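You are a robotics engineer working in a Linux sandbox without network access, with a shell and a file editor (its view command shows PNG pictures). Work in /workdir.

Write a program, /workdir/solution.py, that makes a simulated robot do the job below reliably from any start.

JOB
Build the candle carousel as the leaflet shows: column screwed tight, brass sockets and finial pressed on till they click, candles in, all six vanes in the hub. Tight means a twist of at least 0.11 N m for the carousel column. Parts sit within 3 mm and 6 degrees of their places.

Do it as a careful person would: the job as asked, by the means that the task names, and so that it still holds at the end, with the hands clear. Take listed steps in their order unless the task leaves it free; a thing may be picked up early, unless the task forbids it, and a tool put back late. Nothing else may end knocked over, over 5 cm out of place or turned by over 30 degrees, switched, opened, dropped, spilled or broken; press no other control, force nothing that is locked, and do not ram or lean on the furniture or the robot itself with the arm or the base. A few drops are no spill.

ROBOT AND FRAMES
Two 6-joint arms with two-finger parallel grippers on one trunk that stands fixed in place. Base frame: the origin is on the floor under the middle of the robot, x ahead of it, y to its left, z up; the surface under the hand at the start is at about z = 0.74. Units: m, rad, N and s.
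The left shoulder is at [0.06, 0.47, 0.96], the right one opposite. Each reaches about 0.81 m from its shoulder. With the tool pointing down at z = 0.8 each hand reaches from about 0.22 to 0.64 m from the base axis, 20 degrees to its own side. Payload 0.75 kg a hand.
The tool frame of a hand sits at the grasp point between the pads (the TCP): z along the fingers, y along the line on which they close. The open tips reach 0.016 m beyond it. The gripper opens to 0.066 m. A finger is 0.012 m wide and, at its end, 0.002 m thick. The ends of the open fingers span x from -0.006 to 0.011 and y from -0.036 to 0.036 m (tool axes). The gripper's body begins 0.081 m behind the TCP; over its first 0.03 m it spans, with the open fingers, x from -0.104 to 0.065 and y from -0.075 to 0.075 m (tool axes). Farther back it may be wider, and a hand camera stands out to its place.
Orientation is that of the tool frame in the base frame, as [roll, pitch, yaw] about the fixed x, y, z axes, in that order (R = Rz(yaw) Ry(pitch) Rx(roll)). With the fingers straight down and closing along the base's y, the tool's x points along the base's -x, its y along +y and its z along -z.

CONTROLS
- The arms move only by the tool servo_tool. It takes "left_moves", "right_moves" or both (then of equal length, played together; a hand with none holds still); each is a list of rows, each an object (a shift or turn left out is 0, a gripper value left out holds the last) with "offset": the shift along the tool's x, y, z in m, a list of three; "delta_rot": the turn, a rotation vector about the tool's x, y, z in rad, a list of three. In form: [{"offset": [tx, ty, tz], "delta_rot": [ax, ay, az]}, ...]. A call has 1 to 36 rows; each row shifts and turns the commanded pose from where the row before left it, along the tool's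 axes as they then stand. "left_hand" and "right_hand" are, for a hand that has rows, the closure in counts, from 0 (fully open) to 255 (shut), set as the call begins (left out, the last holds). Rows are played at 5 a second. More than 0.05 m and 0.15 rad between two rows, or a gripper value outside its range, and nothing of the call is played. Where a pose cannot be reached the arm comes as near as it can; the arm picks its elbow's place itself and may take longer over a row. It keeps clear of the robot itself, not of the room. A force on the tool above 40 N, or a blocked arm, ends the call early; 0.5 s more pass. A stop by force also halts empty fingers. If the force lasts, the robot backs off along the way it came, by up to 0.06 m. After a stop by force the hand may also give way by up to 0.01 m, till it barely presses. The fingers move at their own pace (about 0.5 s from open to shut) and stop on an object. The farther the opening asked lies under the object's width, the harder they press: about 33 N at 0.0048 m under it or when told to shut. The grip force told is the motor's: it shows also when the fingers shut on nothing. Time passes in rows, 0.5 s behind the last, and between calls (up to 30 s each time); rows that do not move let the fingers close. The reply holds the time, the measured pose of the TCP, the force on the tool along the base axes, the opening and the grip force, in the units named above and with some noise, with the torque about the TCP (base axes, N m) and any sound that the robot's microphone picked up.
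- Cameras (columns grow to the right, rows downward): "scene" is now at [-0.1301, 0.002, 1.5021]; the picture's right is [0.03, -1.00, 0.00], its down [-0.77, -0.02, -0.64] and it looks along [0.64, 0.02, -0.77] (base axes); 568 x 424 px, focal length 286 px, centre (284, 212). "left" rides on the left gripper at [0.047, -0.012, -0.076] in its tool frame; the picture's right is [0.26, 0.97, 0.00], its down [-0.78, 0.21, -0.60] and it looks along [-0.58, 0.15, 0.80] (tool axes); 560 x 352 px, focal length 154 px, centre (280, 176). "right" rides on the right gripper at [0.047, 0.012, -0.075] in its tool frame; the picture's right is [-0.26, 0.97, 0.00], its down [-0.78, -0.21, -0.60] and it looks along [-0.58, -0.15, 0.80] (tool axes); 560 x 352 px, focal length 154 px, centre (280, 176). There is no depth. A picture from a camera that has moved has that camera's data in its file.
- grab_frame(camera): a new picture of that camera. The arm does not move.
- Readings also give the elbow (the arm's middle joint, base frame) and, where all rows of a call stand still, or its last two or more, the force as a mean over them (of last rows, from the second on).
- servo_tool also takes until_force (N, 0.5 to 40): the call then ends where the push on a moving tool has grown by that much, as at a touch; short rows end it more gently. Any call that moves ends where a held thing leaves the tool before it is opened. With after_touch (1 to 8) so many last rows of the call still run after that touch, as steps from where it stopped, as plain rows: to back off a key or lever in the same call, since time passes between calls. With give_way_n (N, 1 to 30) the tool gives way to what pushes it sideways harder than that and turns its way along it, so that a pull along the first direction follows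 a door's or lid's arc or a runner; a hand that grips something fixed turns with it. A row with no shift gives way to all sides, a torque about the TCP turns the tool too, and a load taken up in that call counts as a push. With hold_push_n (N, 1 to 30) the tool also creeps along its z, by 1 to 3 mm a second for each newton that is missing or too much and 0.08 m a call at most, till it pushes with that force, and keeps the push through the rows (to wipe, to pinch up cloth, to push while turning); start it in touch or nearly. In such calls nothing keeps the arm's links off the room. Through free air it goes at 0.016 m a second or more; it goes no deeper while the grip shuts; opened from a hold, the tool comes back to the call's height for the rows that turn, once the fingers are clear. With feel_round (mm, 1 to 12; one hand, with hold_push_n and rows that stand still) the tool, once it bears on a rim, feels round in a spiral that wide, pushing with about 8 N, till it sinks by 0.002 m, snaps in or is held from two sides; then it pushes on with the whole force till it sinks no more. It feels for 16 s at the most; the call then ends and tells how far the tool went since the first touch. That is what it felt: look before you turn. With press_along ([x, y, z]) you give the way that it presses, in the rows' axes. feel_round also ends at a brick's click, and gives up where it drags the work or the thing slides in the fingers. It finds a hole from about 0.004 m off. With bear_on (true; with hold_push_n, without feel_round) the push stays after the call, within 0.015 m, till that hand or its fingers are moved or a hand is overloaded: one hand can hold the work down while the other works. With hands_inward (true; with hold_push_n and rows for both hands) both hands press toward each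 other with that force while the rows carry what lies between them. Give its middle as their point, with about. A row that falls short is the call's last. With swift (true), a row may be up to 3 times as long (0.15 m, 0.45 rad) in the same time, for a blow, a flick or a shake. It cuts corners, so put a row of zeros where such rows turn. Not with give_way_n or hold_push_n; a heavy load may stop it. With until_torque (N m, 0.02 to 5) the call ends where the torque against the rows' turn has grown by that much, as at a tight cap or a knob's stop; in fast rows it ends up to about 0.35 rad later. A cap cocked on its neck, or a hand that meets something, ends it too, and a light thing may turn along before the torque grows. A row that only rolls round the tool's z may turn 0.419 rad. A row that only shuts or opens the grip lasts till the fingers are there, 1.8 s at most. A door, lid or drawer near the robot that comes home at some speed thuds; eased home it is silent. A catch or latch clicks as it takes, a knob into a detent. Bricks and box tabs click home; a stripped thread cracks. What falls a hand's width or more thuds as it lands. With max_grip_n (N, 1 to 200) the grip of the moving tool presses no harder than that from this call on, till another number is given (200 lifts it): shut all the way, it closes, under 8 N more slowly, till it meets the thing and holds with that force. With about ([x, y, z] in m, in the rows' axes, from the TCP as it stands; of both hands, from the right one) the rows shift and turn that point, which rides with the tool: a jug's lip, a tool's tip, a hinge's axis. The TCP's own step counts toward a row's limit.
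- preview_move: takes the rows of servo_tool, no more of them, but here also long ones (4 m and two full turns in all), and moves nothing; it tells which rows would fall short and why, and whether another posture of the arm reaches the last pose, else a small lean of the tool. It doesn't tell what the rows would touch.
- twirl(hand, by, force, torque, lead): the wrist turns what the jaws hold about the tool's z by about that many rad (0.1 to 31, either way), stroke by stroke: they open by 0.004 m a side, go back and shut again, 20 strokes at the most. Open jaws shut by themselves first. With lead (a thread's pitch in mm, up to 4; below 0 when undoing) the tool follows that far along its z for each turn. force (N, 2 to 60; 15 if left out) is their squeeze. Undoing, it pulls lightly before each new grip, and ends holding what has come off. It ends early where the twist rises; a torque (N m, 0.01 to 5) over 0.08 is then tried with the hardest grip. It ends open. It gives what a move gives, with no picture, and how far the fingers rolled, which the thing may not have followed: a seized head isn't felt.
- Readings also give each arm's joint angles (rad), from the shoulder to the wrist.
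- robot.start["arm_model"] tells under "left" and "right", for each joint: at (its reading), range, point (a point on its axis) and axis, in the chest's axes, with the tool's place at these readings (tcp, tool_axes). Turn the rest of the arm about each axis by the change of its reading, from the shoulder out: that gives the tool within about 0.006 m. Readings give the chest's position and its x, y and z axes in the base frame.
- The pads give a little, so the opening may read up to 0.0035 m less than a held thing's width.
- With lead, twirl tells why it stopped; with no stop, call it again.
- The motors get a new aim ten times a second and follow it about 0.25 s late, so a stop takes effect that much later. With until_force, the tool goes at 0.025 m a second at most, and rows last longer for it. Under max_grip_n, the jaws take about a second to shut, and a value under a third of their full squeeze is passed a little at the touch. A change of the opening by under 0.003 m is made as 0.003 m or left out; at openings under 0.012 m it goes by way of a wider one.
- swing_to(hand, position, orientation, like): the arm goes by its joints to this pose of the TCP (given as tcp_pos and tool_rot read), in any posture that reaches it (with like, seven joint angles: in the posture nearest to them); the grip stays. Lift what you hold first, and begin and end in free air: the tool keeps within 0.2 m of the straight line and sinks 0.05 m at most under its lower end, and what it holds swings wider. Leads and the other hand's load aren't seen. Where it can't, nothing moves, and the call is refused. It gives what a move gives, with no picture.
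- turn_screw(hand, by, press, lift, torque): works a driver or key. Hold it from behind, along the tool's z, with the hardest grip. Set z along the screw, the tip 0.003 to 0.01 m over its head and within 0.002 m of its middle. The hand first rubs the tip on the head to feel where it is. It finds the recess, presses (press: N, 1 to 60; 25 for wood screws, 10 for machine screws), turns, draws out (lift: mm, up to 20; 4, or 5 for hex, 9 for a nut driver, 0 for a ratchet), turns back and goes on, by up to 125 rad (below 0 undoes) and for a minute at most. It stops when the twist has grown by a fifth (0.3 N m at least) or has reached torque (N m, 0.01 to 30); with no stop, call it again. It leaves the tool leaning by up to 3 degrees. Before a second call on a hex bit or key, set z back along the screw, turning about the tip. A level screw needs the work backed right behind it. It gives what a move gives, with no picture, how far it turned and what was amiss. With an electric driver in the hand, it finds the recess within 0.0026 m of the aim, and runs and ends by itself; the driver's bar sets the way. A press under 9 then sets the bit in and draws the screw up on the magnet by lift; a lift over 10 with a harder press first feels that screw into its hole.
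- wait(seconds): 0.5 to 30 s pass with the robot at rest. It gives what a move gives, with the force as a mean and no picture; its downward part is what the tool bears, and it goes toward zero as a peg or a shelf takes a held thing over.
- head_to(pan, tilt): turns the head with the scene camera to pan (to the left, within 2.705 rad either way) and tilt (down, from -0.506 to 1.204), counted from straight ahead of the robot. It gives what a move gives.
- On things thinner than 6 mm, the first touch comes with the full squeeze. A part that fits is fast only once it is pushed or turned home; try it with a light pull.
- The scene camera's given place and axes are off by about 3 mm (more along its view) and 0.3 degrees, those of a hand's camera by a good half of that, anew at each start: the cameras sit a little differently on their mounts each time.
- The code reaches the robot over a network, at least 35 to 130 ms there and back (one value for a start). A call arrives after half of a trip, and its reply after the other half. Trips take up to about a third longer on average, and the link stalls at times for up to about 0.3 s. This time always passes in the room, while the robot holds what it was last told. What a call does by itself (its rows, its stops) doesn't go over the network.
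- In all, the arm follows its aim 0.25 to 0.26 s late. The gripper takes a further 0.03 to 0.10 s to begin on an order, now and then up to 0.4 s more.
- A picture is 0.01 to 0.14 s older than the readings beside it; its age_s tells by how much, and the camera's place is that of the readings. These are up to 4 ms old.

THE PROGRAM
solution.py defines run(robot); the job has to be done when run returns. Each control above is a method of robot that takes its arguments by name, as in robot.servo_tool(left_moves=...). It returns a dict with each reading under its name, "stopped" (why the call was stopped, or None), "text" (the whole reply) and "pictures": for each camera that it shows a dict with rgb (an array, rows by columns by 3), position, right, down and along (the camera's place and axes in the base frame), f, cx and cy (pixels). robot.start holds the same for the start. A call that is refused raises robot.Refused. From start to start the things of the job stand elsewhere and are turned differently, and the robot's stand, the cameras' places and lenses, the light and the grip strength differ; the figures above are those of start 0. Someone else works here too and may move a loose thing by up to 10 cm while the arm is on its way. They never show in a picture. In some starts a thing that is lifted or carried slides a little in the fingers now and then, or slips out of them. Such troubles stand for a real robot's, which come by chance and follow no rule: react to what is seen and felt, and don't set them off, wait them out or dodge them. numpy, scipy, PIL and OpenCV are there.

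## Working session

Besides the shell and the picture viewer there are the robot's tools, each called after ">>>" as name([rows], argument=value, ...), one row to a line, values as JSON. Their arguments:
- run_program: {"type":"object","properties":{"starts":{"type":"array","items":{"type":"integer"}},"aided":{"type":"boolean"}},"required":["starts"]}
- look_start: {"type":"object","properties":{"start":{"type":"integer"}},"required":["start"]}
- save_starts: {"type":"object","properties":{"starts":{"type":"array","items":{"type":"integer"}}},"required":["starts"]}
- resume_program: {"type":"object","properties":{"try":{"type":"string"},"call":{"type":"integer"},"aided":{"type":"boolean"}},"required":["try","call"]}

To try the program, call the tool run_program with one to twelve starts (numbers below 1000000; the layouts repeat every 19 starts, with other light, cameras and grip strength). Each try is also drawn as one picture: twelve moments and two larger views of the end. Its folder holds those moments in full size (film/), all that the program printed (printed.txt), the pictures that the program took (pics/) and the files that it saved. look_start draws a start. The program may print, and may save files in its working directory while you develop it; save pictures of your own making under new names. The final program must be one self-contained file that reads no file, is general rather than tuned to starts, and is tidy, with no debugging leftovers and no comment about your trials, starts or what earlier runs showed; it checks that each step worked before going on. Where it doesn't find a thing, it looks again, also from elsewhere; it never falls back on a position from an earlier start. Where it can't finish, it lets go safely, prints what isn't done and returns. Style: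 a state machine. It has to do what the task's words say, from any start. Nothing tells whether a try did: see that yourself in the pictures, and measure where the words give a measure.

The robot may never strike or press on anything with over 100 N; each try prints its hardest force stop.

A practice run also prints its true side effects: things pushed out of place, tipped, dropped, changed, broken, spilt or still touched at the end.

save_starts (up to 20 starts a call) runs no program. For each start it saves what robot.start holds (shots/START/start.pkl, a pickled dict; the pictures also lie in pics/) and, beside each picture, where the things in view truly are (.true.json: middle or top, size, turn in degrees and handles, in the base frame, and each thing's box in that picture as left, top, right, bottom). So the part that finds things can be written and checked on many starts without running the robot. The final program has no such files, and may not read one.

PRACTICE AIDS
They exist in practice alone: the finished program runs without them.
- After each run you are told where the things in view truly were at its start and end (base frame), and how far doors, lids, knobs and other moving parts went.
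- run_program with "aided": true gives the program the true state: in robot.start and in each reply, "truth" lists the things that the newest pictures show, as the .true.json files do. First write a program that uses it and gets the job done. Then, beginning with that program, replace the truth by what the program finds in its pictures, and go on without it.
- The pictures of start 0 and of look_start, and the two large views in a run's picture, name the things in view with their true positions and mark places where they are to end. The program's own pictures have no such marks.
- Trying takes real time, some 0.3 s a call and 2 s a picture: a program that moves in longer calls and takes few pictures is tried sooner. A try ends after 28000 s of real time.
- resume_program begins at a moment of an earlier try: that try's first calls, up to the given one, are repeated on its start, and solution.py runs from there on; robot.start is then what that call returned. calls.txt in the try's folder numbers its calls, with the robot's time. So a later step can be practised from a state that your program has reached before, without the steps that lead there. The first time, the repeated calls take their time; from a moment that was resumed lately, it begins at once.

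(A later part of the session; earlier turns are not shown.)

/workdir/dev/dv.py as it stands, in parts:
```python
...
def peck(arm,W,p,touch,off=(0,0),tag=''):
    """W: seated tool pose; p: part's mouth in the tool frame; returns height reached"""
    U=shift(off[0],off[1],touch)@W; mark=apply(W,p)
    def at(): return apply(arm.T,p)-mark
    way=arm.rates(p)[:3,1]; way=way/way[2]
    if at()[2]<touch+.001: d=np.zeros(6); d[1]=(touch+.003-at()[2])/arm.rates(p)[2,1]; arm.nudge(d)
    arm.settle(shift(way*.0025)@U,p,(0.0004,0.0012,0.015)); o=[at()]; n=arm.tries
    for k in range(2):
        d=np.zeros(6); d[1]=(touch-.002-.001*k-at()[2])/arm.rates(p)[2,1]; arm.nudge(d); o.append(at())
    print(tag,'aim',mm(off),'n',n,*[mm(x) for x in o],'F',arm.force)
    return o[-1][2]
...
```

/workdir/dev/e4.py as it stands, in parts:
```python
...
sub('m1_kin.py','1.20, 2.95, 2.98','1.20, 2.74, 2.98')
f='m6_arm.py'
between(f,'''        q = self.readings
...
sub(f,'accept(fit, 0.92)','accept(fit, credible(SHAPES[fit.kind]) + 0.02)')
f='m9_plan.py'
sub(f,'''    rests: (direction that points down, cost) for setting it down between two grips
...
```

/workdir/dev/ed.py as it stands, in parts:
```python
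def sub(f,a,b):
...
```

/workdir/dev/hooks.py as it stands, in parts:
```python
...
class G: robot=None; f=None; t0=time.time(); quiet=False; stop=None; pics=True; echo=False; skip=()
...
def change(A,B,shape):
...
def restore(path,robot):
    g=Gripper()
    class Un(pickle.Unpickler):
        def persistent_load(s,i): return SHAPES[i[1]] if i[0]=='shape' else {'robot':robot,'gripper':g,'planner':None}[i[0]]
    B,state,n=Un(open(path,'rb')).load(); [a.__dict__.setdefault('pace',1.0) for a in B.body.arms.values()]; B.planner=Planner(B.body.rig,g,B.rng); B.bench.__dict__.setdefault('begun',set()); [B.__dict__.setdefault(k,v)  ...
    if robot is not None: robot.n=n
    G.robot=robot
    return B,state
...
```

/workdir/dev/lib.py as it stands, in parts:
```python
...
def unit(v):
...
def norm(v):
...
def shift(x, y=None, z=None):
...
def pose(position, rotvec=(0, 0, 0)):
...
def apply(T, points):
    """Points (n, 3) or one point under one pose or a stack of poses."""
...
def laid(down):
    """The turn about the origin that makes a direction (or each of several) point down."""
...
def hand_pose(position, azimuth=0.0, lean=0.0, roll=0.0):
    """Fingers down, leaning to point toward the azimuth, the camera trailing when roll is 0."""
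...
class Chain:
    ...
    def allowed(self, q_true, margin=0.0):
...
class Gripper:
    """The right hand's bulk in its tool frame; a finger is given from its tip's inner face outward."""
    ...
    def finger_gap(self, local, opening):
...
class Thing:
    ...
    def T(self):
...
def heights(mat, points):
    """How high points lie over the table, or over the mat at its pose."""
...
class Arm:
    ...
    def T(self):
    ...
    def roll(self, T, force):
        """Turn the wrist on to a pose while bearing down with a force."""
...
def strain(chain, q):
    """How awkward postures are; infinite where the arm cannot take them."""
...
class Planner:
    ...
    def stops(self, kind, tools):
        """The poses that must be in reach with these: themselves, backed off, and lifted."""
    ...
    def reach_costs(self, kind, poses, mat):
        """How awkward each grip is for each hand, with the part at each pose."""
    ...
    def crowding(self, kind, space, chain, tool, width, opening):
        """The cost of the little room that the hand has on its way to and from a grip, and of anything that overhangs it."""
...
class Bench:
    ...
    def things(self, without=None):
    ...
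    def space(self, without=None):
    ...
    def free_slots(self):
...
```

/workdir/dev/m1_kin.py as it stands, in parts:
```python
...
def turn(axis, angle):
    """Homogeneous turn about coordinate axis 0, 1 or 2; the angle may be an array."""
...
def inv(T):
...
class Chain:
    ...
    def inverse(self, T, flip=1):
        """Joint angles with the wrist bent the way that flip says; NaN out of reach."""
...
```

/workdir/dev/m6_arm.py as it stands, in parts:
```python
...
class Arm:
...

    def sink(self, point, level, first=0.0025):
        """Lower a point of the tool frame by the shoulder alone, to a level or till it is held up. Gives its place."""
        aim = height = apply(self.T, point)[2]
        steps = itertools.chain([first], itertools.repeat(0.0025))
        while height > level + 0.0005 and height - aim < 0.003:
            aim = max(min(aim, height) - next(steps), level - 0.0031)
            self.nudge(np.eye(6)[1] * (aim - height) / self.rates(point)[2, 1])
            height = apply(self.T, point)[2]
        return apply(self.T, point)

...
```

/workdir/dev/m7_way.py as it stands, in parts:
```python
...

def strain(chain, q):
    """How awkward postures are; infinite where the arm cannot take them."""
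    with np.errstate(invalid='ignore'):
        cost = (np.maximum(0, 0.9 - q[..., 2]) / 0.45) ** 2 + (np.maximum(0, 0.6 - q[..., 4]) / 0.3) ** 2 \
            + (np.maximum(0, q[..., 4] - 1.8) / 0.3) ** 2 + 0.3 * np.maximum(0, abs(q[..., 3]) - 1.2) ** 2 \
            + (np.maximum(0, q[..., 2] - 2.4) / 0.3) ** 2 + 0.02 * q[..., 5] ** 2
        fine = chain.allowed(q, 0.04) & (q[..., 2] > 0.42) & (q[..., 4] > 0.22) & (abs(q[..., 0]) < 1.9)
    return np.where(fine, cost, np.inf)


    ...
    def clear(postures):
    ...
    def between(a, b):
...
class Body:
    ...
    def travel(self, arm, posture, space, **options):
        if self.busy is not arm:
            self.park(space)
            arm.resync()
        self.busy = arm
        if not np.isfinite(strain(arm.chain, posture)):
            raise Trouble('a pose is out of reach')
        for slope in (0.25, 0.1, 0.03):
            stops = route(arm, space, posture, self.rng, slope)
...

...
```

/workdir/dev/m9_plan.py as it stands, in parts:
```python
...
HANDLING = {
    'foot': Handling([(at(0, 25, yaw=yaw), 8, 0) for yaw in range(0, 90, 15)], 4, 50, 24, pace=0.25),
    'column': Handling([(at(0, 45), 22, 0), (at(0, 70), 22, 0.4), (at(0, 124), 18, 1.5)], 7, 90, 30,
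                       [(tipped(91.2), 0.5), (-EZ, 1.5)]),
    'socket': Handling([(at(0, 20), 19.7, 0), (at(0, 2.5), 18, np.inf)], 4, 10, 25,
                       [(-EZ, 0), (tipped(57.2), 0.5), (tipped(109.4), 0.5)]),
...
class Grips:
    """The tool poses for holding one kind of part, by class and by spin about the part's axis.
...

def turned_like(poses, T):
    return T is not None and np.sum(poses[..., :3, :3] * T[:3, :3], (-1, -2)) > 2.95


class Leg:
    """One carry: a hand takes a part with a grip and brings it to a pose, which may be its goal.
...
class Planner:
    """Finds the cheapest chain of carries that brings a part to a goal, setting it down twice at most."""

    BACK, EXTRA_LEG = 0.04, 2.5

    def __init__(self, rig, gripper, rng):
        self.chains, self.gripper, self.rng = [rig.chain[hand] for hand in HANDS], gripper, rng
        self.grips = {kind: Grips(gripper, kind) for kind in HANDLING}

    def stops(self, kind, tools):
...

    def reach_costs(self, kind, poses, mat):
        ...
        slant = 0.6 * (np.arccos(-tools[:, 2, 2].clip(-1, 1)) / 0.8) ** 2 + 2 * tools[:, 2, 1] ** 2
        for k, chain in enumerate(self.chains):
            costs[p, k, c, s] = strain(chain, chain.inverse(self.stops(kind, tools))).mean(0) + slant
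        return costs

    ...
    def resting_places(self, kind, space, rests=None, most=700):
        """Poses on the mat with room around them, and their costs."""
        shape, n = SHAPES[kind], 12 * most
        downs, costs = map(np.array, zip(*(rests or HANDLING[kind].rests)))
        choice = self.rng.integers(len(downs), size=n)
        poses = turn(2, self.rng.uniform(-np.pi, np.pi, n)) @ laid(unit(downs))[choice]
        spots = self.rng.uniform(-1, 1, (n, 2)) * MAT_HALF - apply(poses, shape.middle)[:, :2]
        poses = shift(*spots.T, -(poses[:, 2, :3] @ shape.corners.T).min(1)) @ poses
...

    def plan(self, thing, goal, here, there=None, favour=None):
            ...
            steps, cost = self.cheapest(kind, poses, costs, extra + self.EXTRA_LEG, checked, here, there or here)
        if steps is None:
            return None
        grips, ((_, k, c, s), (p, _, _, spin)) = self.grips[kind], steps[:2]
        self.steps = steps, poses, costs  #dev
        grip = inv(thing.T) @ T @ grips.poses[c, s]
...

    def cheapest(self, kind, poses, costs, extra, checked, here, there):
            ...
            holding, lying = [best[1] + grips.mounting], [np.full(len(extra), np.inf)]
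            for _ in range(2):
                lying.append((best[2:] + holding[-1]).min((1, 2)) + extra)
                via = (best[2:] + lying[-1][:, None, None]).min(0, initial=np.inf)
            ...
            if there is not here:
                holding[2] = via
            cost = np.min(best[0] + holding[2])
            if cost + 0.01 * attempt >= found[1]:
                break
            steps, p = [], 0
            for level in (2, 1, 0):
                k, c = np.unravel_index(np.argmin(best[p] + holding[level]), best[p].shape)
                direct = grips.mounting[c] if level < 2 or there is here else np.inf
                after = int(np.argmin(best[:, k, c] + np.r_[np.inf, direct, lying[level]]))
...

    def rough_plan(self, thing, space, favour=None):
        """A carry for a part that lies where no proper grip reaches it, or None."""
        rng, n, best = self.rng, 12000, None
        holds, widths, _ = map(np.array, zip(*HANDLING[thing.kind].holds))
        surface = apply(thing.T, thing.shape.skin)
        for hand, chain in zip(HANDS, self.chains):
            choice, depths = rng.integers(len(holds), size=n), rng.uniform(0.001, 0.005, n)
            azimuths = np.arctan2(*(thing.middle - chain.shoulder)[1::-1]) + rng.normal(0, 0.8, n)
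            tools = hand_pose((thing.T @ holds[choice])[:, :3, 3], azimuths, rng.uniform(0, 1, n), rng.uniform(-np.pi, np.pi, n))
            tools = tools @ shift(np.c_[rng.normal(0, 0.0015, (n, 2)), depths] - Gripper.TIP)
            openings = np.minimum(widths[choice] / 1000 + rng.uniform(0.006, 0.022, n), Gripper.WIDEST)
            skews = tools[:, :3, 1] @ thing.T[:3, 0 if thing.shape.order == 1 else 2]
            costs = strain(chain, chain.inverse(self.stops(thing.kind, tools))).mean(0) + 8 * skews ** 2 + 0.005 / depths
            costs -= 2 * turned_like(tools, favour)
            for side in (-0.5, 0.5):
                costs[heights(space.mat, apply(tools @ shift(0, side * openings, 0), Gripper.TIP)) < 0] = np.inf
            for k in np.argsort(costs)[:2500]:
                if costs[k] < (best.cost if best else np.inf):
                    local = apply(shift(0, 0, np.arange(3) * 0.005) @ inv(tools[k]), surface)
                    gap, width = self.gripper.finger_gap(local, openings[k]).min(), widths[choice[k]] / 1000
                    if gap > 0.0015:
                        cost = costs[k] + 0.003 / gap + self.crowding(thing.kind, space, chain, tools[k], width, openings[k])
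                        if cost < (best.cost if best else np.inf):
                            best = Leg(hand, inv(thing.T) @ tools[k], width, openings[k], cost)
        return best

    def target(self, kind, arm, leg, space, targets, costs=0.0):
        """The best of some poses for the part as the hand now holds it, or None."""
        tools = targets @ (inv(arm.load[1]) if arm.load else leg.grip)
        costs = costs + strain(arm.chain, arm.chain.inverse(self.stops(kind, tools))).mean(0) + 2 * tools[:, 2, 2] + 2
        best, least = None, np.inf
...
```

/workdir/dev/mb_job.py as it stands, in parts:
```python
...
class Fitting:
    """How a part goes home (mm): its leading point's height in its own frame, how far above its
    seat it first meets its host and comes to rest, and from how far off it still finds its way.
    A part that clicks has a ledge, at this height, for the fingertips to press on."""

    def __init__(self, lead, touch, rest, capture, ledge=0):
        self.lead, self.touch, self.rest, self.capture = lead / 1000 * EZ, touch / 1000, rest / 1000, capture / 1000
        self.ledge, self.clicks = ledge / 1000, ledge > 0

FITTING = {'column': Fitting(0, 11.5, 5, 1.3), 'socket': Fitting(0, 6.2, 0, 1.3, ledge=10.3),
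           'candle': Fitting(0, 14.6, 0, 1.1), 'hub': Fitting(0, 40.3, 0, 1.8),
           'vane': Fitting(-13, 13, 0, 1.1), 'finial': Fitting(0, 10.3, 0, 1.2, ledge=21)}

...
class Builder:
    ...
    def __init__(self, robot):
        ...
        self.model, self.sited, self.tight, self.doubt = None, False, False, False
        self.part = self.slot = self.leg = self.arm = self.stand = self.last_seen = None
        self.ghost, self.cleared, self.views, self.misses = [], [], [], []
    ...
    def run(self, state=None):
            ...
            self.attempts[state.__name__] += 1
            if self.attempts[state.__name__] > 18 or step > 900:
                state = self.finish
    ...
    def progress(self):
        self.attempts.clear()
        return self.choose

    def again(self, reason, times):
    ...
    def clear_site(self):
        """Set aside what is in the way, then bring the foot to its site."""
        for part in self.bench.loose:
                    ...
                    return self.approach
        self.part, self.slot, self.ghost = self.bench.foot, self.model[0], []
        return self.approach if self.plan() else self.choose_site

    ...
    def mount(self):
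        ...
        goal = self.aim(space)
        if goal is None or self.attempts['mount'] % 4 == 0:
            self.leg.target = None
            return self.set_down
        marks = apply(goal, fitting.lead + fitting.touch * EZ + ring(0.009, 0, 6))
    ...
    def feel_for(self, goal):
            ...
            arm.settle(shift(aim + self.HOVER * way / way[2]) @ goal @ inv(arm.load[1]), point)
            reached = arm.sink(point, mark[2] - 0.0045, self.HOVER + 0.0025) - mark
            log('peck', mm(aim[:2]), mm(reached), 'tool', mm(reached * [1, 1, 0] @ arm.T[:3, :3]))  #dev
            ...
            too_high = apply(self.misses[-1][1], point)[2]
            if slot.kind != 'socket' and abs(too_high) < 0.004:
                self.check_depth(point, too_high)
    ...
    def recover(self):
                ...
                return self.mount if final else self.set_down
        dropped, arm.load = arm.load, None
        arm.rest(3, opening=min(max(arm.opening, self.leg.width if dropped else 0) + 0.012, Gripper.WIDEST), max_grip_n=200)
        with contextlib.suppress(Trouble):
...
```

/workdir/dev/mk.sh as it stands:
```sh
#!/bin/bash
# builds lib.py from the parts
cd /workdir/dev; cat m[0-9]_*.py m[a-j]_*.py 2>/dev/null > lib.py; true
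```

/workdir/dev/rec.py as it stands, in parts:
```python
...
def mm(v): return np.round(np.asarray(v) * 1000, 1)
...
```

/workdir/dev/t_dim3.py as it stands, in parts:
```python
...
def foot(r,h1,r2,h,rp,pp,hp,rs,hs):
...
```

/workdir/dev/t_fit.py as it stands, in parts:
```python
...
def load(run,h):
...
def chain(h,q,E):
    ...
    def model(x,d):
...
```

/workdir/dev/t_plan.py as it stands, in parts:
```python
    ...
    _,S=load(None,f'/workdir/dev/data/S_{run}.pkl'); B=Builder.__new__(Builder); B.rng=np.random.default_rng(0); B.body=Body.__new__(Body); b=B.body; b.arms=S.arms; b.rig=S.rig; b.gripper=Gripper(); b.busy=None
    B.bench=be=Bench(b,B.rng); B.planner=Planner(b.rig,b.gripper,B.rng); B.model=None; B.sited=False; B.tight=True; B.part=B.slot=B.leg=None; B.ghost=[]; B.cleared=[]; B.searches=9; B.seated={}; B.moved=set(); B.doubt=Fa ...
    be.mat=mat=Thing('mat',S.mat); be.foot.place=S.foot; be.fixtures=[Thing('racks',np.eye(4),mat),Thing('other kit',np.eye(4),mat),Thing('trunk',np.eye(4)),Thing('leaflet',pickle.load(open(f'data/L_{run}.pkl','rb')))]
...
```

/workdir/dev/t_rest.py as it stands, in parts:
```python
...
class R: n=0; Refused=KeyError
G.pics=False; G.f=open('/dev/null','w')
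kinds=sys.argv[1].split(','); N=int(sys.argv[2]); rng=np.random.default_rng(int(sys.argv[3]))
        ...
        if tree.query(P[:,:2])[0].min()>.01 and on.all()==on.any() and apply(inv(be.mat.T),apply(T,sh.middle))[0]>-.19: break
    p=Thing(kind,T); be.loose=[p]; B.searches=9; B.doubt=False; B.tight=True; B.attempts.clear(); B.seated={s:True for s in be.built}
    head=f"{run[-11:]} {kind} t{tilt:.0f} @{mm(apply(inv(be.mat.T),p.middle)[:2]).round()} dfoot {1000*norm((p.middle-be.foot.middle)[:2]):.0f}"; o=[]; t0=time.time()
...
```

```bash
cd /workdir/dev; cat > t_x.py <<'E'
from hooks import *
class R: n=0; Refused=KeyError
G.pics=False; G.f=open('/dev/null','w')
B,_=restore('/workdir/runs/047_start50/s/0269_mount.pkl',R); be=B.bench; arm=B.arm; P=B.planner; sp=be.space()
print(change(inv(B.leg.grip),arm.load[1],B.part.shape))
for H in (inv(B.leg.grip),arm.load[1]):
    tools=B.slot.T@turn(2,2*np.pi*np.arange(48)/48)@inv(H)
    q=arm.chain.inverse(P.stops('column',tools)); c=strain(arm.chain,q)
    for k in np.flatnonzero(np.isfinite(c).any(0)): print(k,c[:,k].round(1),q[0,k].round(2),P.crowding('column',sp,arm.chain,tools[k],B.leg.width,B.leg.opening))
    print()
E
python3 t_x.py; sed -n 95,215p m1_kin.py
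```

```text
d[1.  0.  1.1] r[0. 1. 0.]
1 [inf 0.2 inf] [0.91  nan  nan  nan  nan  nan] -0.0033333302
2 [inf 0.1 inf] [0.94 1.22 0.51 0.42 0.7  2.54] 0.0059189647
3 [inf 0.3 0.6] [0.98 1.17 0.61 0.27 0.6  2.76] 0.0059189647
5 [0.5 0.4 inf] [ 1.04  1.15  0.65 -0.15  0.56 -2.94] 0.0049005896
6 [inf 0.2 0.7] [ 1.07  1.18  0.59 -0.33  0.63 -2.68] 0.0049005896
7 [inf 0.1 inf] [ 1.1   1.25  0.45 -0.45  0.76 -2.49] 0.0049005896
8 [inf 0.3 inf] [1.13  nan  nan  nan  nan  nan] -0.0033333302

1 [inf 0.3 inf] [0.92  nan  nan  nan  nan  nan] -0.0033333302
2 [inf 0.1 inf] [0.94 1.24 0.47 0.39 0.74 2.57] 0.005755402
3 [inf 0.2 0.7] [0.98 1.18 0.58 0.25 0.64 2.78] 0.005701117
5 [inf 0.3 inf] [ 1.04  1.16  0.62 -0.14  0.6  -2.95] 0.0048481226
6 [inf 0.2 0.8] [ 1.07  1.19  0.56 -0.31  0.67 -2.7 ] 0.00469137
7 [inf 0.2 inf] [ 1.1   1.27  0.4  -0.42  0.8  -2.52] 0.00469137
8 [inf 0.4 inf] [1.13  nan  nan  nan  nan  nan] -0.0033333302



def blend(A, B, s):
    return pose(A[:3, 3] + s * (B[:3, 3] - A[:3, 3]), s * rotvec(B @ inv(A))) @ shift(-A[:3, 3]) @ A


def laid(down):
    """The turn about the origin that makes a direction (or each of several) point down."""
    return turn(1, np.arccos(np.clip(-down[..., 2], -1, 1))) @ turn(2, -np.arctan2(down[..., 1], down[..., 0]))


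def levelled(T, height):
    return shift(T[0, 3], T[1, 3], height) @ turn(2, np.arctan2(T[1, 0], T[0, 0]))


def spin_toward(T, reference):
    """The angle about its own z axis that brings T nearest to a reference pose."""
    M = inv(T) @ reference
    return np.arctan2(M[1, 0] - M[0, 1], M[0, 0] + M[1, 1])


def alike(T, reference, order):
    """T spun about its z axis toward a reference pose, by whole parts of a turn, or freely if order is 0."""
    spin = spin_toward(T, reference)
    return T @ turn(2, spin - wrap(spin, 2 * np.pi / order) if order else spin)


def hand_pose(position, azimuth=0.0, lean=0.0, roll=0.0):
    """Fingers down, leaning to point toward the azimuth, the camera trailing when roll is 0."""
    return shift(position) @ turn(2, azimuth) @ turn(1, np.pi - np.asarray(lean)) @ turn(2, roll)


# -------------------------------------------------------------- kinematics

class Chain:
    """One arm's links, with the errors of its readings (joint zeros, sag, camera seat)."""

    UPPER = np.array([0.05955, 0.0, 0.3])
    FORE, HAND = 0.3, 0.2
    LOW = np.array([-3.0, -1.75, 0.30, -2.98, -1.78, -2.98])
    HIGH = np.array([3.0, 1.20, 2.74, 2.98, 2.14, 2.98])
    SPREAD = np.array([.03, .03, .03, .08, .05, .05] + [.002] * 3 + [.004] * 3 + [.008] * 3)

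    def __init__(self, hand, start):
        self.side = 1 if hand == 'right' else -1
        self.shoulder = np.array(start['chest position']) + start['arm_model'][hand]['point'][1]
        self.seat = inv(read_pose(start, hand)) @ camera_pose(start['pictures'][hand])
        self.error = np.zeros(len(self.SPREAD))

    def frames(self, q):
        """Elbow, wrist and tool frames for joint angles (..., 6)."""
        q = np.moveaxis(np.asarray(q, float), -1, 0)
        s = self.side
        elbow = shift(self.shoulder) @ turn(2, s * q[0]) @ turn(1, q[1]) @ shift(self.UPPER)
        wrist = elbow @ turn(1, q[2] - np.pi / 2) @ shift(self.FORE, 0, 0) @ turn(0, s * q[3])
        tool = wrist @ turn(1, q[4]) @ turn(0, s * q[5]) @ turn(1, np.pi / 2) @ shift(0, 0, self.HAND)
        return elbow, wrist, tool

    def forward(self, q):
        return self.frames(q)[2]

    def inverse(self, T, flip=1):
        """Joint angles with the wrist bent the way that flip says; NaN out of reach."""
        d = T[..., :3, 3] - self.HAND * T[..., :3, 2] - self.shoulder
        azimuth, upper = np.arctan2(d[..., 1], d[..., 0]), norm(self.UPPER)
        crank = np.arctan2(self.UPPER[0], self.UPPER[2])
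        c = (norm(d) ** 2 - upper ** 2 - self.FORE ** 2) / (2 * upper * self.FORE)
        bend = np.arccos(np.where(abs(c) <= 1, c, np.nan))
        lift = np.arctan2(norm(d[..., :2]), d[..., 2]) \
            - np.arctan2(self.FORE * np.sin(bend), upper + self.FORE * np.cos(bend))
        M = inv(turn(2, azimuth) @ turn(1, lift + bend - np.pi / 2)) @ T @ turn(1, -np.pi / 2)
        pitch = flip * np.arccos(np.clip(M[..., 0, 0], -1, 1))
        twist = np.arctan2(flip * M[..., 1, 0], -flip * M[..., 2, 0])
        N = inv(turn(0, twist) @ turn(1, pitch)) @ M
        roll = np.arctan2(N[..., 2, 1], N[..., 1, 1])
        s = self.side
        return np.stack([s * azimuth, lift - crank, bend + crank, s * twist, pitch, s * roll], -1)

    def inverse_near(self, T, q):
        options = np.stack([self.inverse(T, 1), self.inverse(T, -1)])
        options[..., [3, 5]] = q[[3, 5]] + wrap(options[..., [3, 5]] - q[[3, 5]])
        return options[int(abs(options[1, 3] - q[3]) < abs(options[0, 3] - q[3]))]

    def offsets(self, q, error=None):
        """True joint angles less their readings."""
        e = self.error if error is None else error
        q = np.asarray(q, float)
        fore = np.sin(q[..., 1] + q[..., 2])
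        hand = np.sin(q[..., 1] + q[..., 2]) * np.cos(q[..., 4]) \
            + np.cos(q[..., 1] + q[..., 2]) * np.sin(q[..., 4]) * np.cos(q[..., 3])
        out = np.zeros(q.shape) + e[:6]
        out[..., 1] += e[12] * (np.sin(q[..., 1] + 0.2) + fore - 1.5)
        out[..., 2] += e[13] * (fore + 0.4 * hand - 1.1)
        out[..., 4] += e[14] * hand
        return out

    def correction(self, q, error=None):
        """Takes a pose as it is read at joint readings q to the true one."""
        return self.forward(q + self.offsets(q, error)) @ inv(self.forward(q))

    def true_camera(self, T, q, error=None):
        e = self.error if error is None else error
        return self.correction(q, e) @ T @ pose(e[6:9], e[9:12])

    def allowed(self, q_true, margin=0.0):
        q = q_true - self.offsets(np.nan_to_num(q_true))
        return np.all((q >= self.LOW + margin) & (q <= self.HIGH - margin), -1)


def read_pose(reply, hand):
    return pose(reply[hand + '_tcp_pos'], Rotation.from_euler('xyz', reply[hand + '_tool_rot']).as_rotvec())


def read_joints(reply, hand):
    return np.array(reply[hand + '_joint angles'])[[0, 1, 3, 4, 5, 6]]


def camera_pose(picture):
    axes = np.array([picture['right'], picture['down'], picture['along']]).T
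    return pose(picture['position'], Rotation.from_matrix(axes).as_rotvec())
```

```bash
cd /workdir/dev; grep -E "finial" ../runs/045_start42/log.txt | cut -c1-220 | head -40; cat > t_x.py <<'E'
from hooks import *
class R: n=0; Refused=KeyError
G.pics=False; G.f=open('/dev/null','w')
B,_=restore('/workdir/runs/045_start42/s/1486_choose.pkl',R); be=B.bench; arm=B.arm; P=B.planner
p=be.loose[0]; sp=be.space(p); slot=be.free_slots()[0]; mat=be.mat
print(mm(apply(inv(mat.T),p.middle)),mm(apply(inv(mat.T),be.foot.middle)),mm(apply(inv(mat.T),be.fixtures[-1].T[:3,3])),[norm((p.middle-c.shoulder)[:2]) for c in P.chains])
T=p.T@turn(2,np.arctan2(p.T[2,1],p.T[2,0])); c=P.reach_costs(p.kind,np.array([T,slot.T]),mat.T); g=P.grips[p.kind]
for i,X in enumerate((T,slot.T)):
    for k in (0,1):
        o=[]
        for cl in range(len(g.poses)):
            best=min([c[i,k,cl,s]+P.crowding(p.kind,sp,P.chains[k],X@g.poses[cl,s],g.widths[cl],g.openings[cl]) for s in np.flatnonzero(np.isfinite(c[i,k,cl]))],default=np.nan)
            if best==best: o.append(f'{cl}:{best:.1f}')
        print(i,k,*o)
E
python3 t_x.py
```

```text
64 found [('socket', (1.39)), ('socket', (1.3)), ('socket', (1.23)), ('socket', (1.32)), ('finial', (1.29))] of 5
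93 plan finial aside NONE
1486 plan finial NONE
1486 plan finial NONE
1486 TROUBLE no way to take a finial 
1486 == recover finial 3011s
1489 == choose finial 3013s
1489 == inspect finial 3013s
1501 audit finial False 0.19 338 d[-0.4 0.4 0.2] r[-0. 0. 0.] 
1501 == choose finial 3038s
1501 plan finial NONE
1501 plan finial NONE
1501 TROUBLE no way to take a finial 
1501 == recover finial 3038s
1504 == choose finial 3048s
1504 == inspect finial 3048s
1516 audit finial False 0.21 324 d[-0. -0.2 0.6] r[-0. -0. -0.] 
1516 == choose finial 3080s
1516 plan finial NONE
1516 plan finial NONE
1516 TROUBLE no way to take a finial 
1516 == recover finial 3080s
1519 == choose finial 3090s
1519 == inspect finial 3090s
1531 audit finial False 0.19 331 d[-0.1 -1.2 -1. ] r[-0. 0. -0.] 
1531 == choose finial 3117s
1531 plan finial NONE
1531 plan finial ROUGH left 10.6 @[174.3 67. ] open 35.2 lean 47.7 y [0.55 0.35 -0.76]
1531 == approach finial 3117s
1537 refit finial [(1.32), (1.31)] d[0.6 0.7 0.8] r[0. -0. -2.8]
1537 plan finial NONE
1537 == choose finial 3133s
1537 plan finial NONE
1537 plan finial NONE
1537 TROUBLE no way to take a finial 
1537 == recover finial 3133s
1540 == choose finial 3137s
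1540 == inspect finial 3137s
1552 audit finial False 0.21 348 d[0.3 -0.5 0. ] r[-0. 0. -0.] 
1552 == choose finial 3167s
[174.3  67.   -3.3] [-77.2  11.1  14.3] [204.    1.1 -10. ] [np.float64(0.6984369003966847), np.float64(0.9707738526630736)]
0 0
0 1
1 0 0:0.4 1:0.4 2:0.7 3:0.7 4:1.1 5:1.1 6:1.7 7:1.7 8:inf 9:2.4 10:inf 11:inf 12:inf 13:inf
1 1 10:inf 11:inf 12:inf 13:inf
```

```bash
cd /workdir/dev; cat >> t_x.py <<'E'
thing=p; space=sp; self=P; rng=np.random.default_rng(1); n=200000
holds, widths, _ = map(np.array, zip(*HANDLING[thing.kind].holds)); surface = apply(thing.T, thing.shape.skin); chain=P.chains[0]
print('axis',(inv(mat.T)@thing.T)[:3,2].round(2), 'to shoulder',unit(apply(inv(mat.T),chain.shoulder)-apply(inv(mat.T),p.middle)).round(2))
choice, depths = rng.integers(len(holds), size=n), rng.uniform(0.001, 0.005, n)
az=rng.normal(0, 0.8, n); azimuths = np.arctan2(*(thing.middle - chain.shoulder)[1::-1]) + az; lean=rng.uniform(0, 1.3, n); roll=rng.uniform(-np.pi, np.pi, n)
tools = hand_pose((thing.T @ holds[choice])[:, :3, 3], azimuths, lean, roll)
tools = tools @ shift(np.c_[rng.normal(0, 0.0015, (n, 2)), depths] - Gripper.TIP)
openings = np.minimum(widths[choice] / 1000 + rng.uniform(0.006, 0.022, n), Gripper.WIDEST)
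skews = tools[:, :3, 1] @ thing.T[:3, 2]
st=strain(chain, chain.inverse(self.stops(thing.kind, tools))).mean(0); costs=st+ 8 * skews ** 2 + 0.005 / depths
print(np.isfinite(costs).sum())
for side in (-0.5, 0.5): costs[heights(space.mat, apply(tools @ shift(0, side * openings, 0), Gripper.TIP)) < 0] = np.inf
print(np.isfinite(costs).sum()); a=0
for k in np.argsort(costs)[:np.isfinite(costs).sum()]:
    local = apply(shift(0, 0, np.arange(3) * 0.005) @ inv(tools[k]), surface)
    gap = self.gripper.finger_gap(local, openings[k]).min()
    if gap>.0015:
        a+=1; cr=self.crowding(thing.kind, space, chain, tools[k], .0152, openings[k])
        if np.isfinite(cr): print(f'az {az[k]:.2f} lean {lean[k]:.2f} roll {roll[k]:.2f} skew {skews[k]:.2f} strain {st[k]:.1f} depth {depths[k]*1e3:.1f} open {openings[k]*1e3:.0f} gap {gap*1e3:.1f} cr {cr:.1f}')
print(a)
E
time python3 t_x.py | tail -n +6 | head -50
```

```text
axis [ 0.1  -0.99  0.  ] to shoulder [-0.91  0.31  0.29]
32087
9868
az -0.45 lean 0.78 roll -0.31 skew -0.77 strain 0.0 depth 3.2 open 28 gap 2.0 cr 1.9
az -0.37 lean 0.78 roll -0.24 skew -0.80 strain 0.1 depth 3.8 open 35 gap 5.0 cr 1.9
az -0.36 lean 0.81 roll -0.25 skew -0.81 strain 0.3 depth 1.5 open 34 gap 3.0 cr 1.9
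2992
real	0m8.428s
user	0m8.042s
sys	0m0.517s
```

```bash
cd /workdir/dev; python3 st.py 045 | cut -c1-600; grep -B1 "== set_down" ../runs/04[45]_start*/log.txt | grep "== mount" | cut -c1-80
```

```text
045_start36 1540 .[109 hand has met something] ...co1 screw@240 ..so1 so1 .so1 so1 ca1 ca1 ca1 ca1 hu2 .va1 .va1 ..va1 .va1 .va2 .va2 .fi1 RESEAT fi0 inspect@1528 finish@1540
045_start37 1536 ...co1 screw@202 so1t9 .so1 .so1 .so1 .ca1 .ca1 .ca1 .ca1 .hu1 va1 va1 .va1 va1 va1 .va3 .fi1 RESEAT fi0 inspect@1523 finish@1536
045_start38 1551 .....co2 screw@267 .so1 .so1 .so1 .so1 .ca3 .ca2 .ca2 .ca1 hu1 va2 va1 va1 va1 va2 va3 .fi1 RESEAT fi0 inspect@1539 finish@1551
045_start39 1625 ...co1 screw@217 so1 so1 so1 .so1 ca1 ca1 ca1 ca1 .hu16 va1 .va1 .va3 .va1 .va1 .va1 .fi6 RESEAT fi0 inspect@1613 finish@1625
045_start42 1684 ..co1 screw@158 .so1 seek@348 .so1 so1 .so1 .ca1 .ca1 .ca1 .ca1 .hu1 va1 va1 va1 va6 ..va2 .va7 [1486 no way to take a finial] inspect@1489 [1501 no way to take a finial] inspect@1504 [1516 no way to take a finial] inspect@1519 [1537 no way to take a finial] inspect@1540 [1552 no way to take a finial] inspect@1555 ..fi1 RESEAT fi0 inspect@1672 finish@1684
045_start44 1352 ..co1 screw@161 so1 so1 so1 so1 ca1 ca1 ca1 ca1 hu2 va1 .va1 va2 .va1 .va1 .va4 ...fi1 RESEAT fi0 inspect@1339 finish@1352
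045_start45 1926 ....co1 screw@215 so1 so1 .so1 .so1 ca1 ca1 ca1 ca1 .hu16 .va1 .va1 .va1 .va1 RESEAT va0 .va1 ........va2 .fi1 RESEAT fi0 inspect@1913 finish@1926
../runs/044_start32/log.txt-893 == mount socket 2575s
../runs/044_start32/log.txt-1219 == mount socket 4054s
../runs/044_start32/log.txt-1838 == mount hub 5159s
../runs/044_start35/log.txt-866 == mount vane 1996s
../runs/044_start48/log.txt-952 == mount vane 2132s
../runs/045_start39/log.txt-936 == mount hub 2040s
../runs/045_start45/log.txt-968 == mount hub 1984s
```

```bash
cd /workdir/dev; grep -E "plan vane|refit vane" ../runs/045_start45/log.txt | tail -30 | cut -c1-220
```

```text
1526 plan vane ROUGH left 1.8 @[-40.1 195.2] open 33.1 lean 4.9 y [0.03 0.04 -1. ]
1550 plan vane NONE
1550 plan vane ROUGH left 1.8 @[-49.3 147.7] open 29.7 lean 1.4 y [-0.05 0.04 1. ]
1556 refit vane [(1.16), (1.32)] d[-10.1 -2.7  0.9] r[-12.1 177.1 -21.5]
1556 plan vane 17.0 w11.5 L5@[-62 194]t86(-0.7) L45@[-29 138]t49(1.9) L51@[-29 138]t49(2.4) L34@[-42 74]t30(1.2) R41@[-42 74]t30(2.8) R23(0.2)
1580 plan vane 15.2 w9.8 L51@[-28 139]t49(2.3) L34@[-112  51]t30(1.0) R47@[-112  51]t30(1.4) R47@[113 -267]t30(1.8) R29@[113 -267]t30(1.0) R17(0.3)
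1586 refit vane [(1.52)] d[-1.2 -0.5 -0.4] r[-10.8 11.  -2.1]
1586 plan vane 13.0 w9.8 L34@[-30 138]t34(1.2) L29@[-102  47]t30(1.0) R33@[-102  47]t30(1.1) R33@[132 -286]t30(1.2) R28@[132 -286]t30(1.0) R7(0.1)
1592 refit vane [(1.54)] d[0.1 -0.5 -0.4] r[-0.4 1.1 -0.2]
1592 plan vane ROUGH left 0.5 @[-59.3 177.3] open 24.9 lean 29.2 y [-0.06 -1.  -0.08]
1616 plan vane NONE
1616 plan vane ROUGH left 1.6 @[-61.5 177.9] open 31.1 lean 43.2 y [-0.04 -0.84 -0.55]
1622 refit vane [(1.58)] d[2.3 1. 1.5] r[0.8 -3. -6.6]
1622 plan vane 13.5 w9.8 L35@[-58 228]t30(1.1) L34@[-59 28]t30(1.1) R34@[-59 28]t30(1.0) R34@[132 -213]t30(1.2) R34@[132 -213]t30(1.1) R13(0.2)
1648 plan vane 13.7 w9.8 L41@[-60 28]t30(1.2) L41@[-85 50]t30(1.2) R39@[-85 50]t30(1.1) R39@[136 -280]t30(1.2) R29@[136 -280]t30(1.0) R17(0.3)
1654 refit vane [(1.55)] d[0. -0.4 0.2] r[0.8 0. 0.5]
1654 plan vane 6.8 w9.8 R35@[-60 28]t30(0.2) R34@[118 -255]t30(1.3) R30@[118 -255]t30(1.0) R3(0.1)
1663 refit vane [(1.55)] d[1.6 1.5 -2.6] r[1. -0.5 0.5]
1663 plan vane 13.4 w9.8 L41@[-58 30]t31(0.5) L41@[-132  45]t30(1.2) R39@[-132  45]t30(1.1) R39@[126 -283]t30(1.4) R29@[126 -283]t30(1.0) R17(0.3)
1671 refit vane [(1.56)] d[-1.5 -1.4 2.7] r[-0.9 0.4 -0.4]
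1671 plan vane ROUGH left 0.1 @[-94.7 62.8] open 23.8 lean 35.7 y [0.08 1.  -0.01]
1695 plan vane 13.4 w9.8 L30@[-63 261]t30(1.0) L29@[-134  49]t30(0.9) R33@[-134  49]t30(1.1) R33@[129 -274]t30(1.0) R29@[129 -274]t30(1.0) R17(0.3)
1701 refit vane [(1.11), (1.42)] d[0.3 -0.4 1.2] r[0.5 -0.4 -5.3]
1701 plan vane 17.2 w9.8 L30@[-63 260]t30(-0.1) L48@[-98 34]t49(3.1) R48@[-98 34]t49(3.2) R29@[133 -232]t30(0.9) R29@[133 -232]t30(1.0) R17(0.3)
1729 plan vane 9.8 w9.8 R54@[-99 34]t49(2.6) R39@[117 -285]t30(1.4) R29@[117 -285]t30(1.0) R17(0.3)
1738 refit vane [(1.23), (1.24)] d[1.6 0.5 -2. ] r[1.4 13.9 -2.3]
1738 plan vane 8.0 w9.8 R38@[-98 35]t35(1.4) R33@[122 -276]t30(1.1) R28@[122 -276]t30(0.9) R7(0.1)
1766 plan vane 1.9 w9.8 R28@[123 -276]t30(0.9) R7(0.1)
1772 refit vane [(1.4)] d[0.1 -0.4 -0.1] r[0.5 -0.4 -0.3]
1772 plan vane 1.0 w9.8 R29@[123 -277]t30(-0.0) R7(0.1)
```

```bash
cd /workdir/dev; cat ed.py; python3 - <<'E'
from ed import *
f='m7_way.py'
sub(f,'''def strain(chain, q):
    """How awkward postures are; infinite where the arm cannot take them."""''','''def strain(chain, q, spare=0.04):
    """How awkward postures are; infinite where the arm cannot take them with an angle to spare."""''')
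sub(f,"fine = chain.allowed(q, 0.04) & (q[..., 2] > 0.42) & (q[..., 4] > 0.22) & (abs(q[..., 0]) < 1.9)",
      "fine = chain.allowed(q, spare) & (q[..., 2] > 0.36 + 1.5 * spare) & (q[..., 4] > 0.18 + spare) & (abs(q[..., 0]) < 1.9)")
sub(f,"if not np.isfinite(strain(arm.chain, posture)):","if not np.isfinite(strain(arm.chain, posture, 0)):")
f='m9_plan.py'
sub(f,'''setting it down twice at most."""

    BACK, EXTRA_LEG = 0.04, 2.5
''','''setting it down on the way if need be."""

    BACK, EXTRA_LEG, MOST_RESTS = 0.04, 2.5, 3
''')
sub(f,'''        self.grips = {kind: Grips(gripper, kind) for kind in HANDLING}
''','''        self.grips, self.shunned, self.draw = {kind: Grips(gripper, kind) for kind in HANDLING}, [], 0

    def shun(self, leg, T):
        """Keep further plans away from a grip that has not served with the part at a pose."""
        self.shunned.append((HANDS.index(leg.hand), T @ leg.grip))
        self.draw += 1

    def effort(self, kind, k, tools):
        """How awkward some grips are for a hand."""
        dislike = sum(2.5 * turned_like(tools, T, 0.5) * (norm(tools[:, :3, 3] - T[:3, 3]) < 0.02) for hand, T in self.shunned if hand == k)
        return strain(self.chains[k], self.chains[k].inverse(self.stops(kind, tools))).mean(0) + dislike
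''')
sub(f,'''def turned_like(poses, T):
    return T is not None and np.sum(poses[..., :3, :3] * T[:3, :3], (-1, -2)) > 2.95''','''def turned_like(poses, T, angle=0.224):
    return T is not None and np.sum(poses[..., :3, :3] * T[:3, :3], (-1, -2)) > 1 + 2 * np.cos(angle)''')
sub(f,'''        for k, chain in enumerate(self.chains):
            costs[p, k, c, s] = strain(chain, chain.inverse(self.stops(kind, tools))).mean(0) + slant''','''        for k in range(2):
            costs[p, k, c, s] = self.effort(kind, k, tools) + slant''')
sub(f,'''        """Poses on the mat with room around them, and their costs."""
        shape, n = SHAPES[kind], 12 * most
        downs, costs = map(np.array, zip(*(rests or HANDLING[kind].rests)))
        choice = self.rng.integers(len(downs), size=n)
        poses = turn(2, self.rng.uniform(-np.pi, np.pi, n)) @ laid(unit(downs))[choice]
        spots = self.rng.uniform(''','''        """Poses on the mat with room around them, and their costs. The same ones are drawn as long as they serve."""
        shape, n, rng = SHAPES[kind], 12 * most, np.random.default_rng(self.draw)
        downs, costs = map(np.array, zip(*(rests or HANDLING[kind].rests)))
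        choice = rng.integers(len(downs), size=n)
        poses = turn(2, rng.uniform(-np.pi, np.pi, n)) @ laid(unit(downs))[choice]
        spots = rng.uniform(''')
sub(f,'''        if steps is None:
            return None
''','''        if steps is None:
            self.draw += 1
            return None
''')
sub(f,"            for _ in range(2):\n                lying.append","            for _ in range(self.MOST_RESTS):\n                lying.append")
sub(f,"holding[2] = via","holding[-1] = via")
sub(f,"cost = np.min(best[0] + holding[2])","cost = np.min(best[0] + holding[-1])")
sub(f,"for level in (2, 1, 0):","for level in range(self.MOST_RESTS, -1, -1):")
sub(f,"if level < 2 or there is here","if steps or there is here")
between(f,"    def rough_plan(","    def target(",'''    def rough_plan(self, thing, space, favour=None):
        """A carry for a part that lies where no proper grip reaches it, or None."""
        rng, n, best = self.rng, 12000, None
        holds, widths, _ = map(np.array, zip(*HANDLING[thing.kind].holds))
        surface = apply(thing.T, thing.shape.skin)
        for hand in (0, 1) * 20:
            if best and hand == 0:
                break
            chain, choice, depths = self.chains[hand], rng.integers(len(holds), size=n), rng.uniform(0.001, 0.005, n)
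            azimuths = np.arctan2(*(thing.middle - chain.shoulder)[1::-1]) + rng.normal(0, 0.8, n)
            tools = hand_pose((thing.T @ holds[choice])[:, :3, 3], azimuths, rng.uniform(0, 1, n), rng.uniform(-np.pi, np.pi, n))
            if favour is not None:
                tools[:1000, :3, :3] = Rotation.from_rotvec(rng.normal(0, 0.04, (1000, 3))).as_matrix() @ favour[:3, :3]
            tools = tools @ shift(np.c_[rng.normal(0, 0.0015, (n, 2)), depths] - Gripper.TIP)
            openings = np.minimum(widths[choice] / 1000 + rng.uniform(0.006, 0.022, n), Gripper.WIDEST)
            skews = tools[:, :3, 1] @ thing.T[:3, 0 if thing.shape.order == 1 else 2]
            costs = self.effort(thing.kind, hand, tools) + 8 * skews ** 2 + 0.005 / depths - 2 * turned_like(tools, favour)
            for side in (-0.5, 0.5):
                costs[heights(space.mat, apply(tools @ shift(0, side * openings, 0), Gripper.TIP)) < 0] = np.inf
            for k in np.argsort(costs)[:2500]:
                if costs[k] < (best.cost if best else np.inf):
                    local = apply(shift(0, 0, np.arange(3) * 0.005) @ inv(tools[k]), surface)
                    gap, width = self.gripper.finger_gap(local, openings[k]).min(), widths[choice[k]] / 1000
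                    if gap > 0.0015:
                        cost = costs[k] + 0.003 / gap + self.crowding(thing.kind, space, chain, tools[k], width, openings[k])
                        if cost < (best.cost if best else np.inf):
                            best = Leg(HANDS[hand], inv(thing.T) @ tools[k], width, openings[k], cost)
        return best

''')
sub(f,"strain(arm.chain, arm.chain.inverse(self.stops(kind, tools))).mean(0) + 2 * tools","strain(arm.chain, arm.chain.inverse(self.stops(kind, tools)), 0.015).mean(0) + 2 * tools")
f='m6_arm.py'
sub(f,'''    def sink(self, point, level, first=0.0025):
        """Lower a point of the tool frame by the shoulder alone, to a level or till it is held up. Gives its place."""''',
'''    def sink(self, point, level, first=0.0025, push=0.003):
        """Lower a point of the tool frame by the shoulder alone, to a level or till it trails its aim by `push`. Gives its place."""''')
sub(f,"height - aim < 0.003:","height - aim < push:")
sub(f,"level - 0.0031)","level - push - 0.0001)")
f='mb_job.py'
sub(f,'''    A part that clicks has a ledge, at this height, for the fingertips to press on."""

    def __init__(self, lead, touch, rest, capture, ledge=0):''','''    It is tried with the hand aimed `push` below it. A part that clicks has a ledge for the fingertips to press on."""

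    def __init__(self, lead, touch, rest, capture, push=3, ledge=0):''')
sub(f,"self.ledge, self.clicks = ledge / 1000, ledge > 0","self.push, self.ledge, self.clicks = push / 1000, ledge / 1000, ledge > 0")
sub(f,"Fitting(0, 40.3, 0, 1.8)","Fitting(0, 40.3, 0, 1.8, push=7)")
sub(f,"Fitting(0, 10.3, 0, 1.2, ledge=21)","Fitting(0, 10.3, 0, 1.2, push=5, ledge=21)")
sub(f,"self.HOVER + 0.0025) - mark","self.HOVER + 0.0025, fitting.push) - mark")
sub(f,"if slot.kind != 'socket' and abs(too_high) < 0.004:","if slot.kind in ('column', 'candle', 'vane') and abs(too_high) < 0.004:")
sub(f,"self.attempts[state.__name__] > 18 or step > 900","self.attempts[state.__name__] > 30 or step > 1000")
sub(f,'''        self.attempts.clear()
''','''        self.attempts.clear()
        self.planner.shunned.clear()
''')
sub(f,'''        if goal is None or self.attempts['mount'] % 4 == 0:
''','''        if goal is None or self.attempts['mount'] % 4 == 0:
            self.planner.shun(self.leg, self.leg.target)
''')
E
grep -n "leg.target\|sited" mb_job.py
```

```text
def sub(f,a,b):
    s=open(f).read(); assert s.count(a)==1,(f,s.count(a),a[:70]); open(f,'w').write(s.replace(a,b))
def between(f,a,b,new):
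    """replace from the start of a up to (not including) b"""
    s=open(f).read(); assert s.count(a)==1,(f,s.count(a),a[:70]); i=s.index(a); j=s.index(b,i+len(a)) if b else len(s); open(f,'w').write(s[:i]+new+s[j:])
38:        self.model, self.sited, self.tight, self.doubt = None, False, False, False
171:        if not self.sited:
308:        target = None if leg.target is None else self.planner.target(part.kind, arm, leg, space, leg.target[None])
324:            self.sited = leg.target is not None
345:            self.planner.shun(self.leg, self.leg.target)
346:            self.leg.target = None
441:        self.leg, self.arm, self.stand = leg, self.body.arms[leg.hand], leg.target @ leg.grip @ shift(0, 0, -Planner.BACK)
563:        arm, self.doubt = self.body.busy, self.sited
587:            self.leg.target = None
```

```bash
cd /workdir/dev; python3 - <<'E'
from ed import *
f='mb_job.py'
sub(f,'''            self.planner.shun(self.leg, self.leg.target)
            self.leg.target = None
''','''            self.planner.shun(self.leg, self.leg.target)
            self.leg.target, self.leg.final = None, False
''')
sub(f,'''        dropped, arm.load = arm.load, None
''','''        elif self.leg and self.part in self.bench.things():
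            self.planner.shun(self.leg, self.part.T)
        dropped, arm.load = arm.load, None
''')
sub(f,"self.model, self.sited, self.tight, self.doubt = None, False, False, False","self.sited = self.tidy = self.tight = self.doubt = False")
sub(f,"self.part = self.slot = self.leg = self.arm = self.stand = self.last_seen = None","self.model = self.part = self.slot = self.leg = self.arm = self.stand = self.last_seen = None")
sub(f,'''        """Set aside what is in the way, then bring the foot to its site."""''','''        """Set aside what is in the way, bring the foot to its site, and set aside what the foot kept the hand from."""''')
sub(f,'''        self.part, self.slot, self.ghost = self.bench.foot, self.model[0], []
''','''        self.part, self.slot, self.ghost, self.tidy = self.bench.foot, self.model[0], [], self.sited
        if self.tidy:
            return self.choose
''')
sub(f,"        if not self.sited:\n","        if not self.tidy:\n")
sub('hooks.py',"dict(doubt=False,","dict(tidy=B.sited,doubt=False,")
sub('t_plan.py',"B.sited=False;","B.sited=B.tidy=False;")
E
./mk.sh; sed -i 's/be.loose=\[p\]; B.searches=9;/be.loose=[p]; B.searches=9; B.part=None;/' t_rest.py
(OMP_NUM_THREADS=1 python3 t_plan.py 0 1 > /tmp/a.txt 2>&1 &  OMP_NUM_THREADS=1 python3 t_rest.py socket,finial,hub,vane,vane,candle,column 140 3 > /tmp/b.txt 2>&1; wait); cat /tmp/a.txt; grep -vE "^ok.*dfoot [0-9]+ ([rl][0-9.]+>t[0-9]+ ){0,2}IN" /tmp/b.txt; wc -l /tmp/b.txt
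```

```text
start0 32s [-85.  20.] 0.48 32 hu^L va~L1.6! va^L fi^L foL coR so>R soL so>R soL so>R soL so>R soL ca>R caL ca>R caL ca>R caL ca>R caL huL vaL vaL vaL vaL vaL va~L2.0 vaL fi>L1.5 fiL
start1 29s [ -85. -170.] 0.41 28 va~L2.6 foR co>R coR soR soR soR so>R soR caR caR caR caR huR va>L vaR va>L vaR va>L vaR va>L vaR va>L vaR va>L vaR fi>L2.4 fiR
start2 27s [ -35. -170.] 0.5 28 hu^R so^R foR co>R coL soR soR soR so>R soR caR caR caR caR huR va>L1.9 vaR va>L vaR va>L vaR vaL1.6 va>L vaR va>L vaR fi>R fiR
start3 19s [ -55. -180.] 0.5 28 so^R foR coR1.7 so>R soR soR so>R soR soR caR caR caR caR huR va>L vaR va>L vaR va>L vaR va>L vaR va>L vaR va>L vaR fi>R1.7 fiR1.9
start4 28s [-75.  10.] 0.5 31 so^L fi~L12.0 foL coL1.9 so>L soL so>R soL soL so>R soL ca>R caL ca>R caL ca>R caL ca>R caL hu>R huL vaL vaL vaL vaL va~L2.0 vaL va~L1.9 vaL fi>L2.1 fiL
start5 21s [ -85. -190.] 0.47 29 hu^R co^R foR coR so>R soR soR so>L soR so>R soR caR caR caR caR huR va>L vaR va>L vaR va>L vaR vaL2.5 va>L vaR va>L1.8 vaR fi>L fiR
start7 34s [ -85. -170.] 0.49 34 co^L so~R4.0 fi~R1.7 so^R foL coL so>R soR soR soR so>R soR caR caR caR caR huR va>L vaR va>L vaR va>L vaR va>L1.5 vaR va>L1.5 vaR va~L2.6 va>L1.5 vaR fi>R1.9 fi>R1.9 fi>R2.8 fiR
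start8 20s [-75.  10.] 0.48 27 foL coR1.5 so>L soL so>R1.7 soL so>R soL so>R soL ca>R caL ca>R caL ca>R caL ca>R caL huL vaL vaL vaL vaL vaL vaL fi>R fiL
start9 21s [  15. -100.] 0.5 28 foR coR soR soR so>R soR soR caR caR caR caR huR va>L vaR va>L vaR va>L vaR va>L vaR va>L vaR va>L vaR fi~R3.9 fi>R fi>L fiR
start10 17s [ -85. -190.] 0.47 26 so^R fi^L foL coR2.3 soR soR soR so>R soR1.7 caR caR caR caR huR va>L vaR va>L vaR vaL va>L vaR2.0 vaL va>L vaR1.5 fi>L fiR1.9
start12 37s [ -45. -190.] 0.5 34 so^R so^R so^R fi~R1.8! fi^R foR co>R coL soR soR so>R soR so>L soR caR caR caR caR huR va>L vaR va>L vaR va>L1.7 vaR2.9 va>L vaR va>L vaR va~L1.9 va>L2.1 vaR2.3 fi>L fiR
start13 32s [-85. -30.] 0.51 31 co^R so^L fi^L1.5 foL coR so>R soL soL so>R soL so>R soL ca>R caL ca>R caL ca>R caL ca>R caL hu>R huL vaL vaL vaL vaL va>L2.0 vaL2.5 va~L2.2 vaL fiL
start18 26s [-45.  20.] 0.5 30 va~L2.1 fi^R foL coL soL so>R soL so>R soL so>R soL ca>R caL ca>R caL ca>R caL ca>R caL huR vaL vaL vaL va>L1.8 vaL3.0 vaL va>L1.8 vaL3.0 fi>L fiL
ok   045_start42 candle t90 @[102. -91.] dfoot 206 ~ l7.0>t0 IN0.3 4s
ok   045_start44 finial t90 @[179. 295.] dfoot 477 ~ l5.9>t0 IN0.6 5s
ok   045_start42 vane t37 @[174.  84.] dfoot 261 ~ IN2.3 1s
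FAIL 045_start45 candle t0 @[184.  18.] dfoot 326 NOWAY NOWAY NOWAY 4s
ok   045_start44 socket t109 @[-177.  164.] dfoot 280 ~ r5.3>t57 IN1.3 5s
ok   044_start40 socket t109 @[133. 419.] dfoot 609 ~ l5.3>t57 IN1.3 4s
ok   045_start42 finial t0 @[106.  -4.] dfoot 183 ~ IN0.6 6s
ok   044_start35 vane t64 @[-70.  30.] dfoot 203 ~ l10.5>t49 IN3.3 5s
ok   045_start38 socket t109 @[ 139. -186.] dfoot 307 ~ r6.0>t57 IN1.5 2s
ok   045_start37 vane t37 @[ 176. -373.] dfoot 455 ~ r7.4>t30 IN1.9 4s
ok   044_start35 finial t90 @[  52. -406.] dfoot 269 ~ r13.2>t90 r6.9>t0 IN0.6 9s
ok   045_start44 vane t167 @[-70. 466.] dfoot 568 ~ l17.8>t105 l10.0>t49 IN3.1 4s
ok   044_start43 vane t30 @[ 44. -53.] dfoot 181 ~ l8.0>t30 IN2.1 3s
FAIL 044_start32 finial t90 @[ 191. -181.] dfoot 309 NOWAY NOWAY NOWAY 4s
FAIL 045_start44 vane t167 @[  60. -459.] dfoot 386 ~ ~ ~ ~ ~ ~ ~ ~ ~ ~ 27s
ok   045_start42 candle t90 @[  64. -209.] dfoot 261 ~ r12.5>t90 l6.5>t0 IN0.1 6s
ok   045_start37 vane t167 @[  30. -262.] dfoot 296 ~ ~ ~ ~ ~ ~ ~ l18.3>t105 r10.0>t49 IN3.4 21s
ok   045_start39 finial t90 @[ 46. -45.] dfoot 179 ~ l5.7>t0 IN0.9 7s
ok   044_start35 vane t30 @[ 238. -415.] dfoot 401 ~ IN2.7 2s
ok   045_start45 candle t90 @[83. 14.] dfoot 246 ~ l6.9>t0 IN0.4 3s
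ok   045_start37 finial t90 @[ 186. -238.] dfoot 349 ~ r8.0>t0 IN2.3 3s
ok   044_start22 hub t180 @[58. 41.] dfoot 246 ~ l12.2>t90 IN3.9 3s
ok   044_start43 vane t37 @[-92.  19.] dfoot 204 ~ l7.4>t30 IN2.1 4s
140 /tmp/b.txt
```

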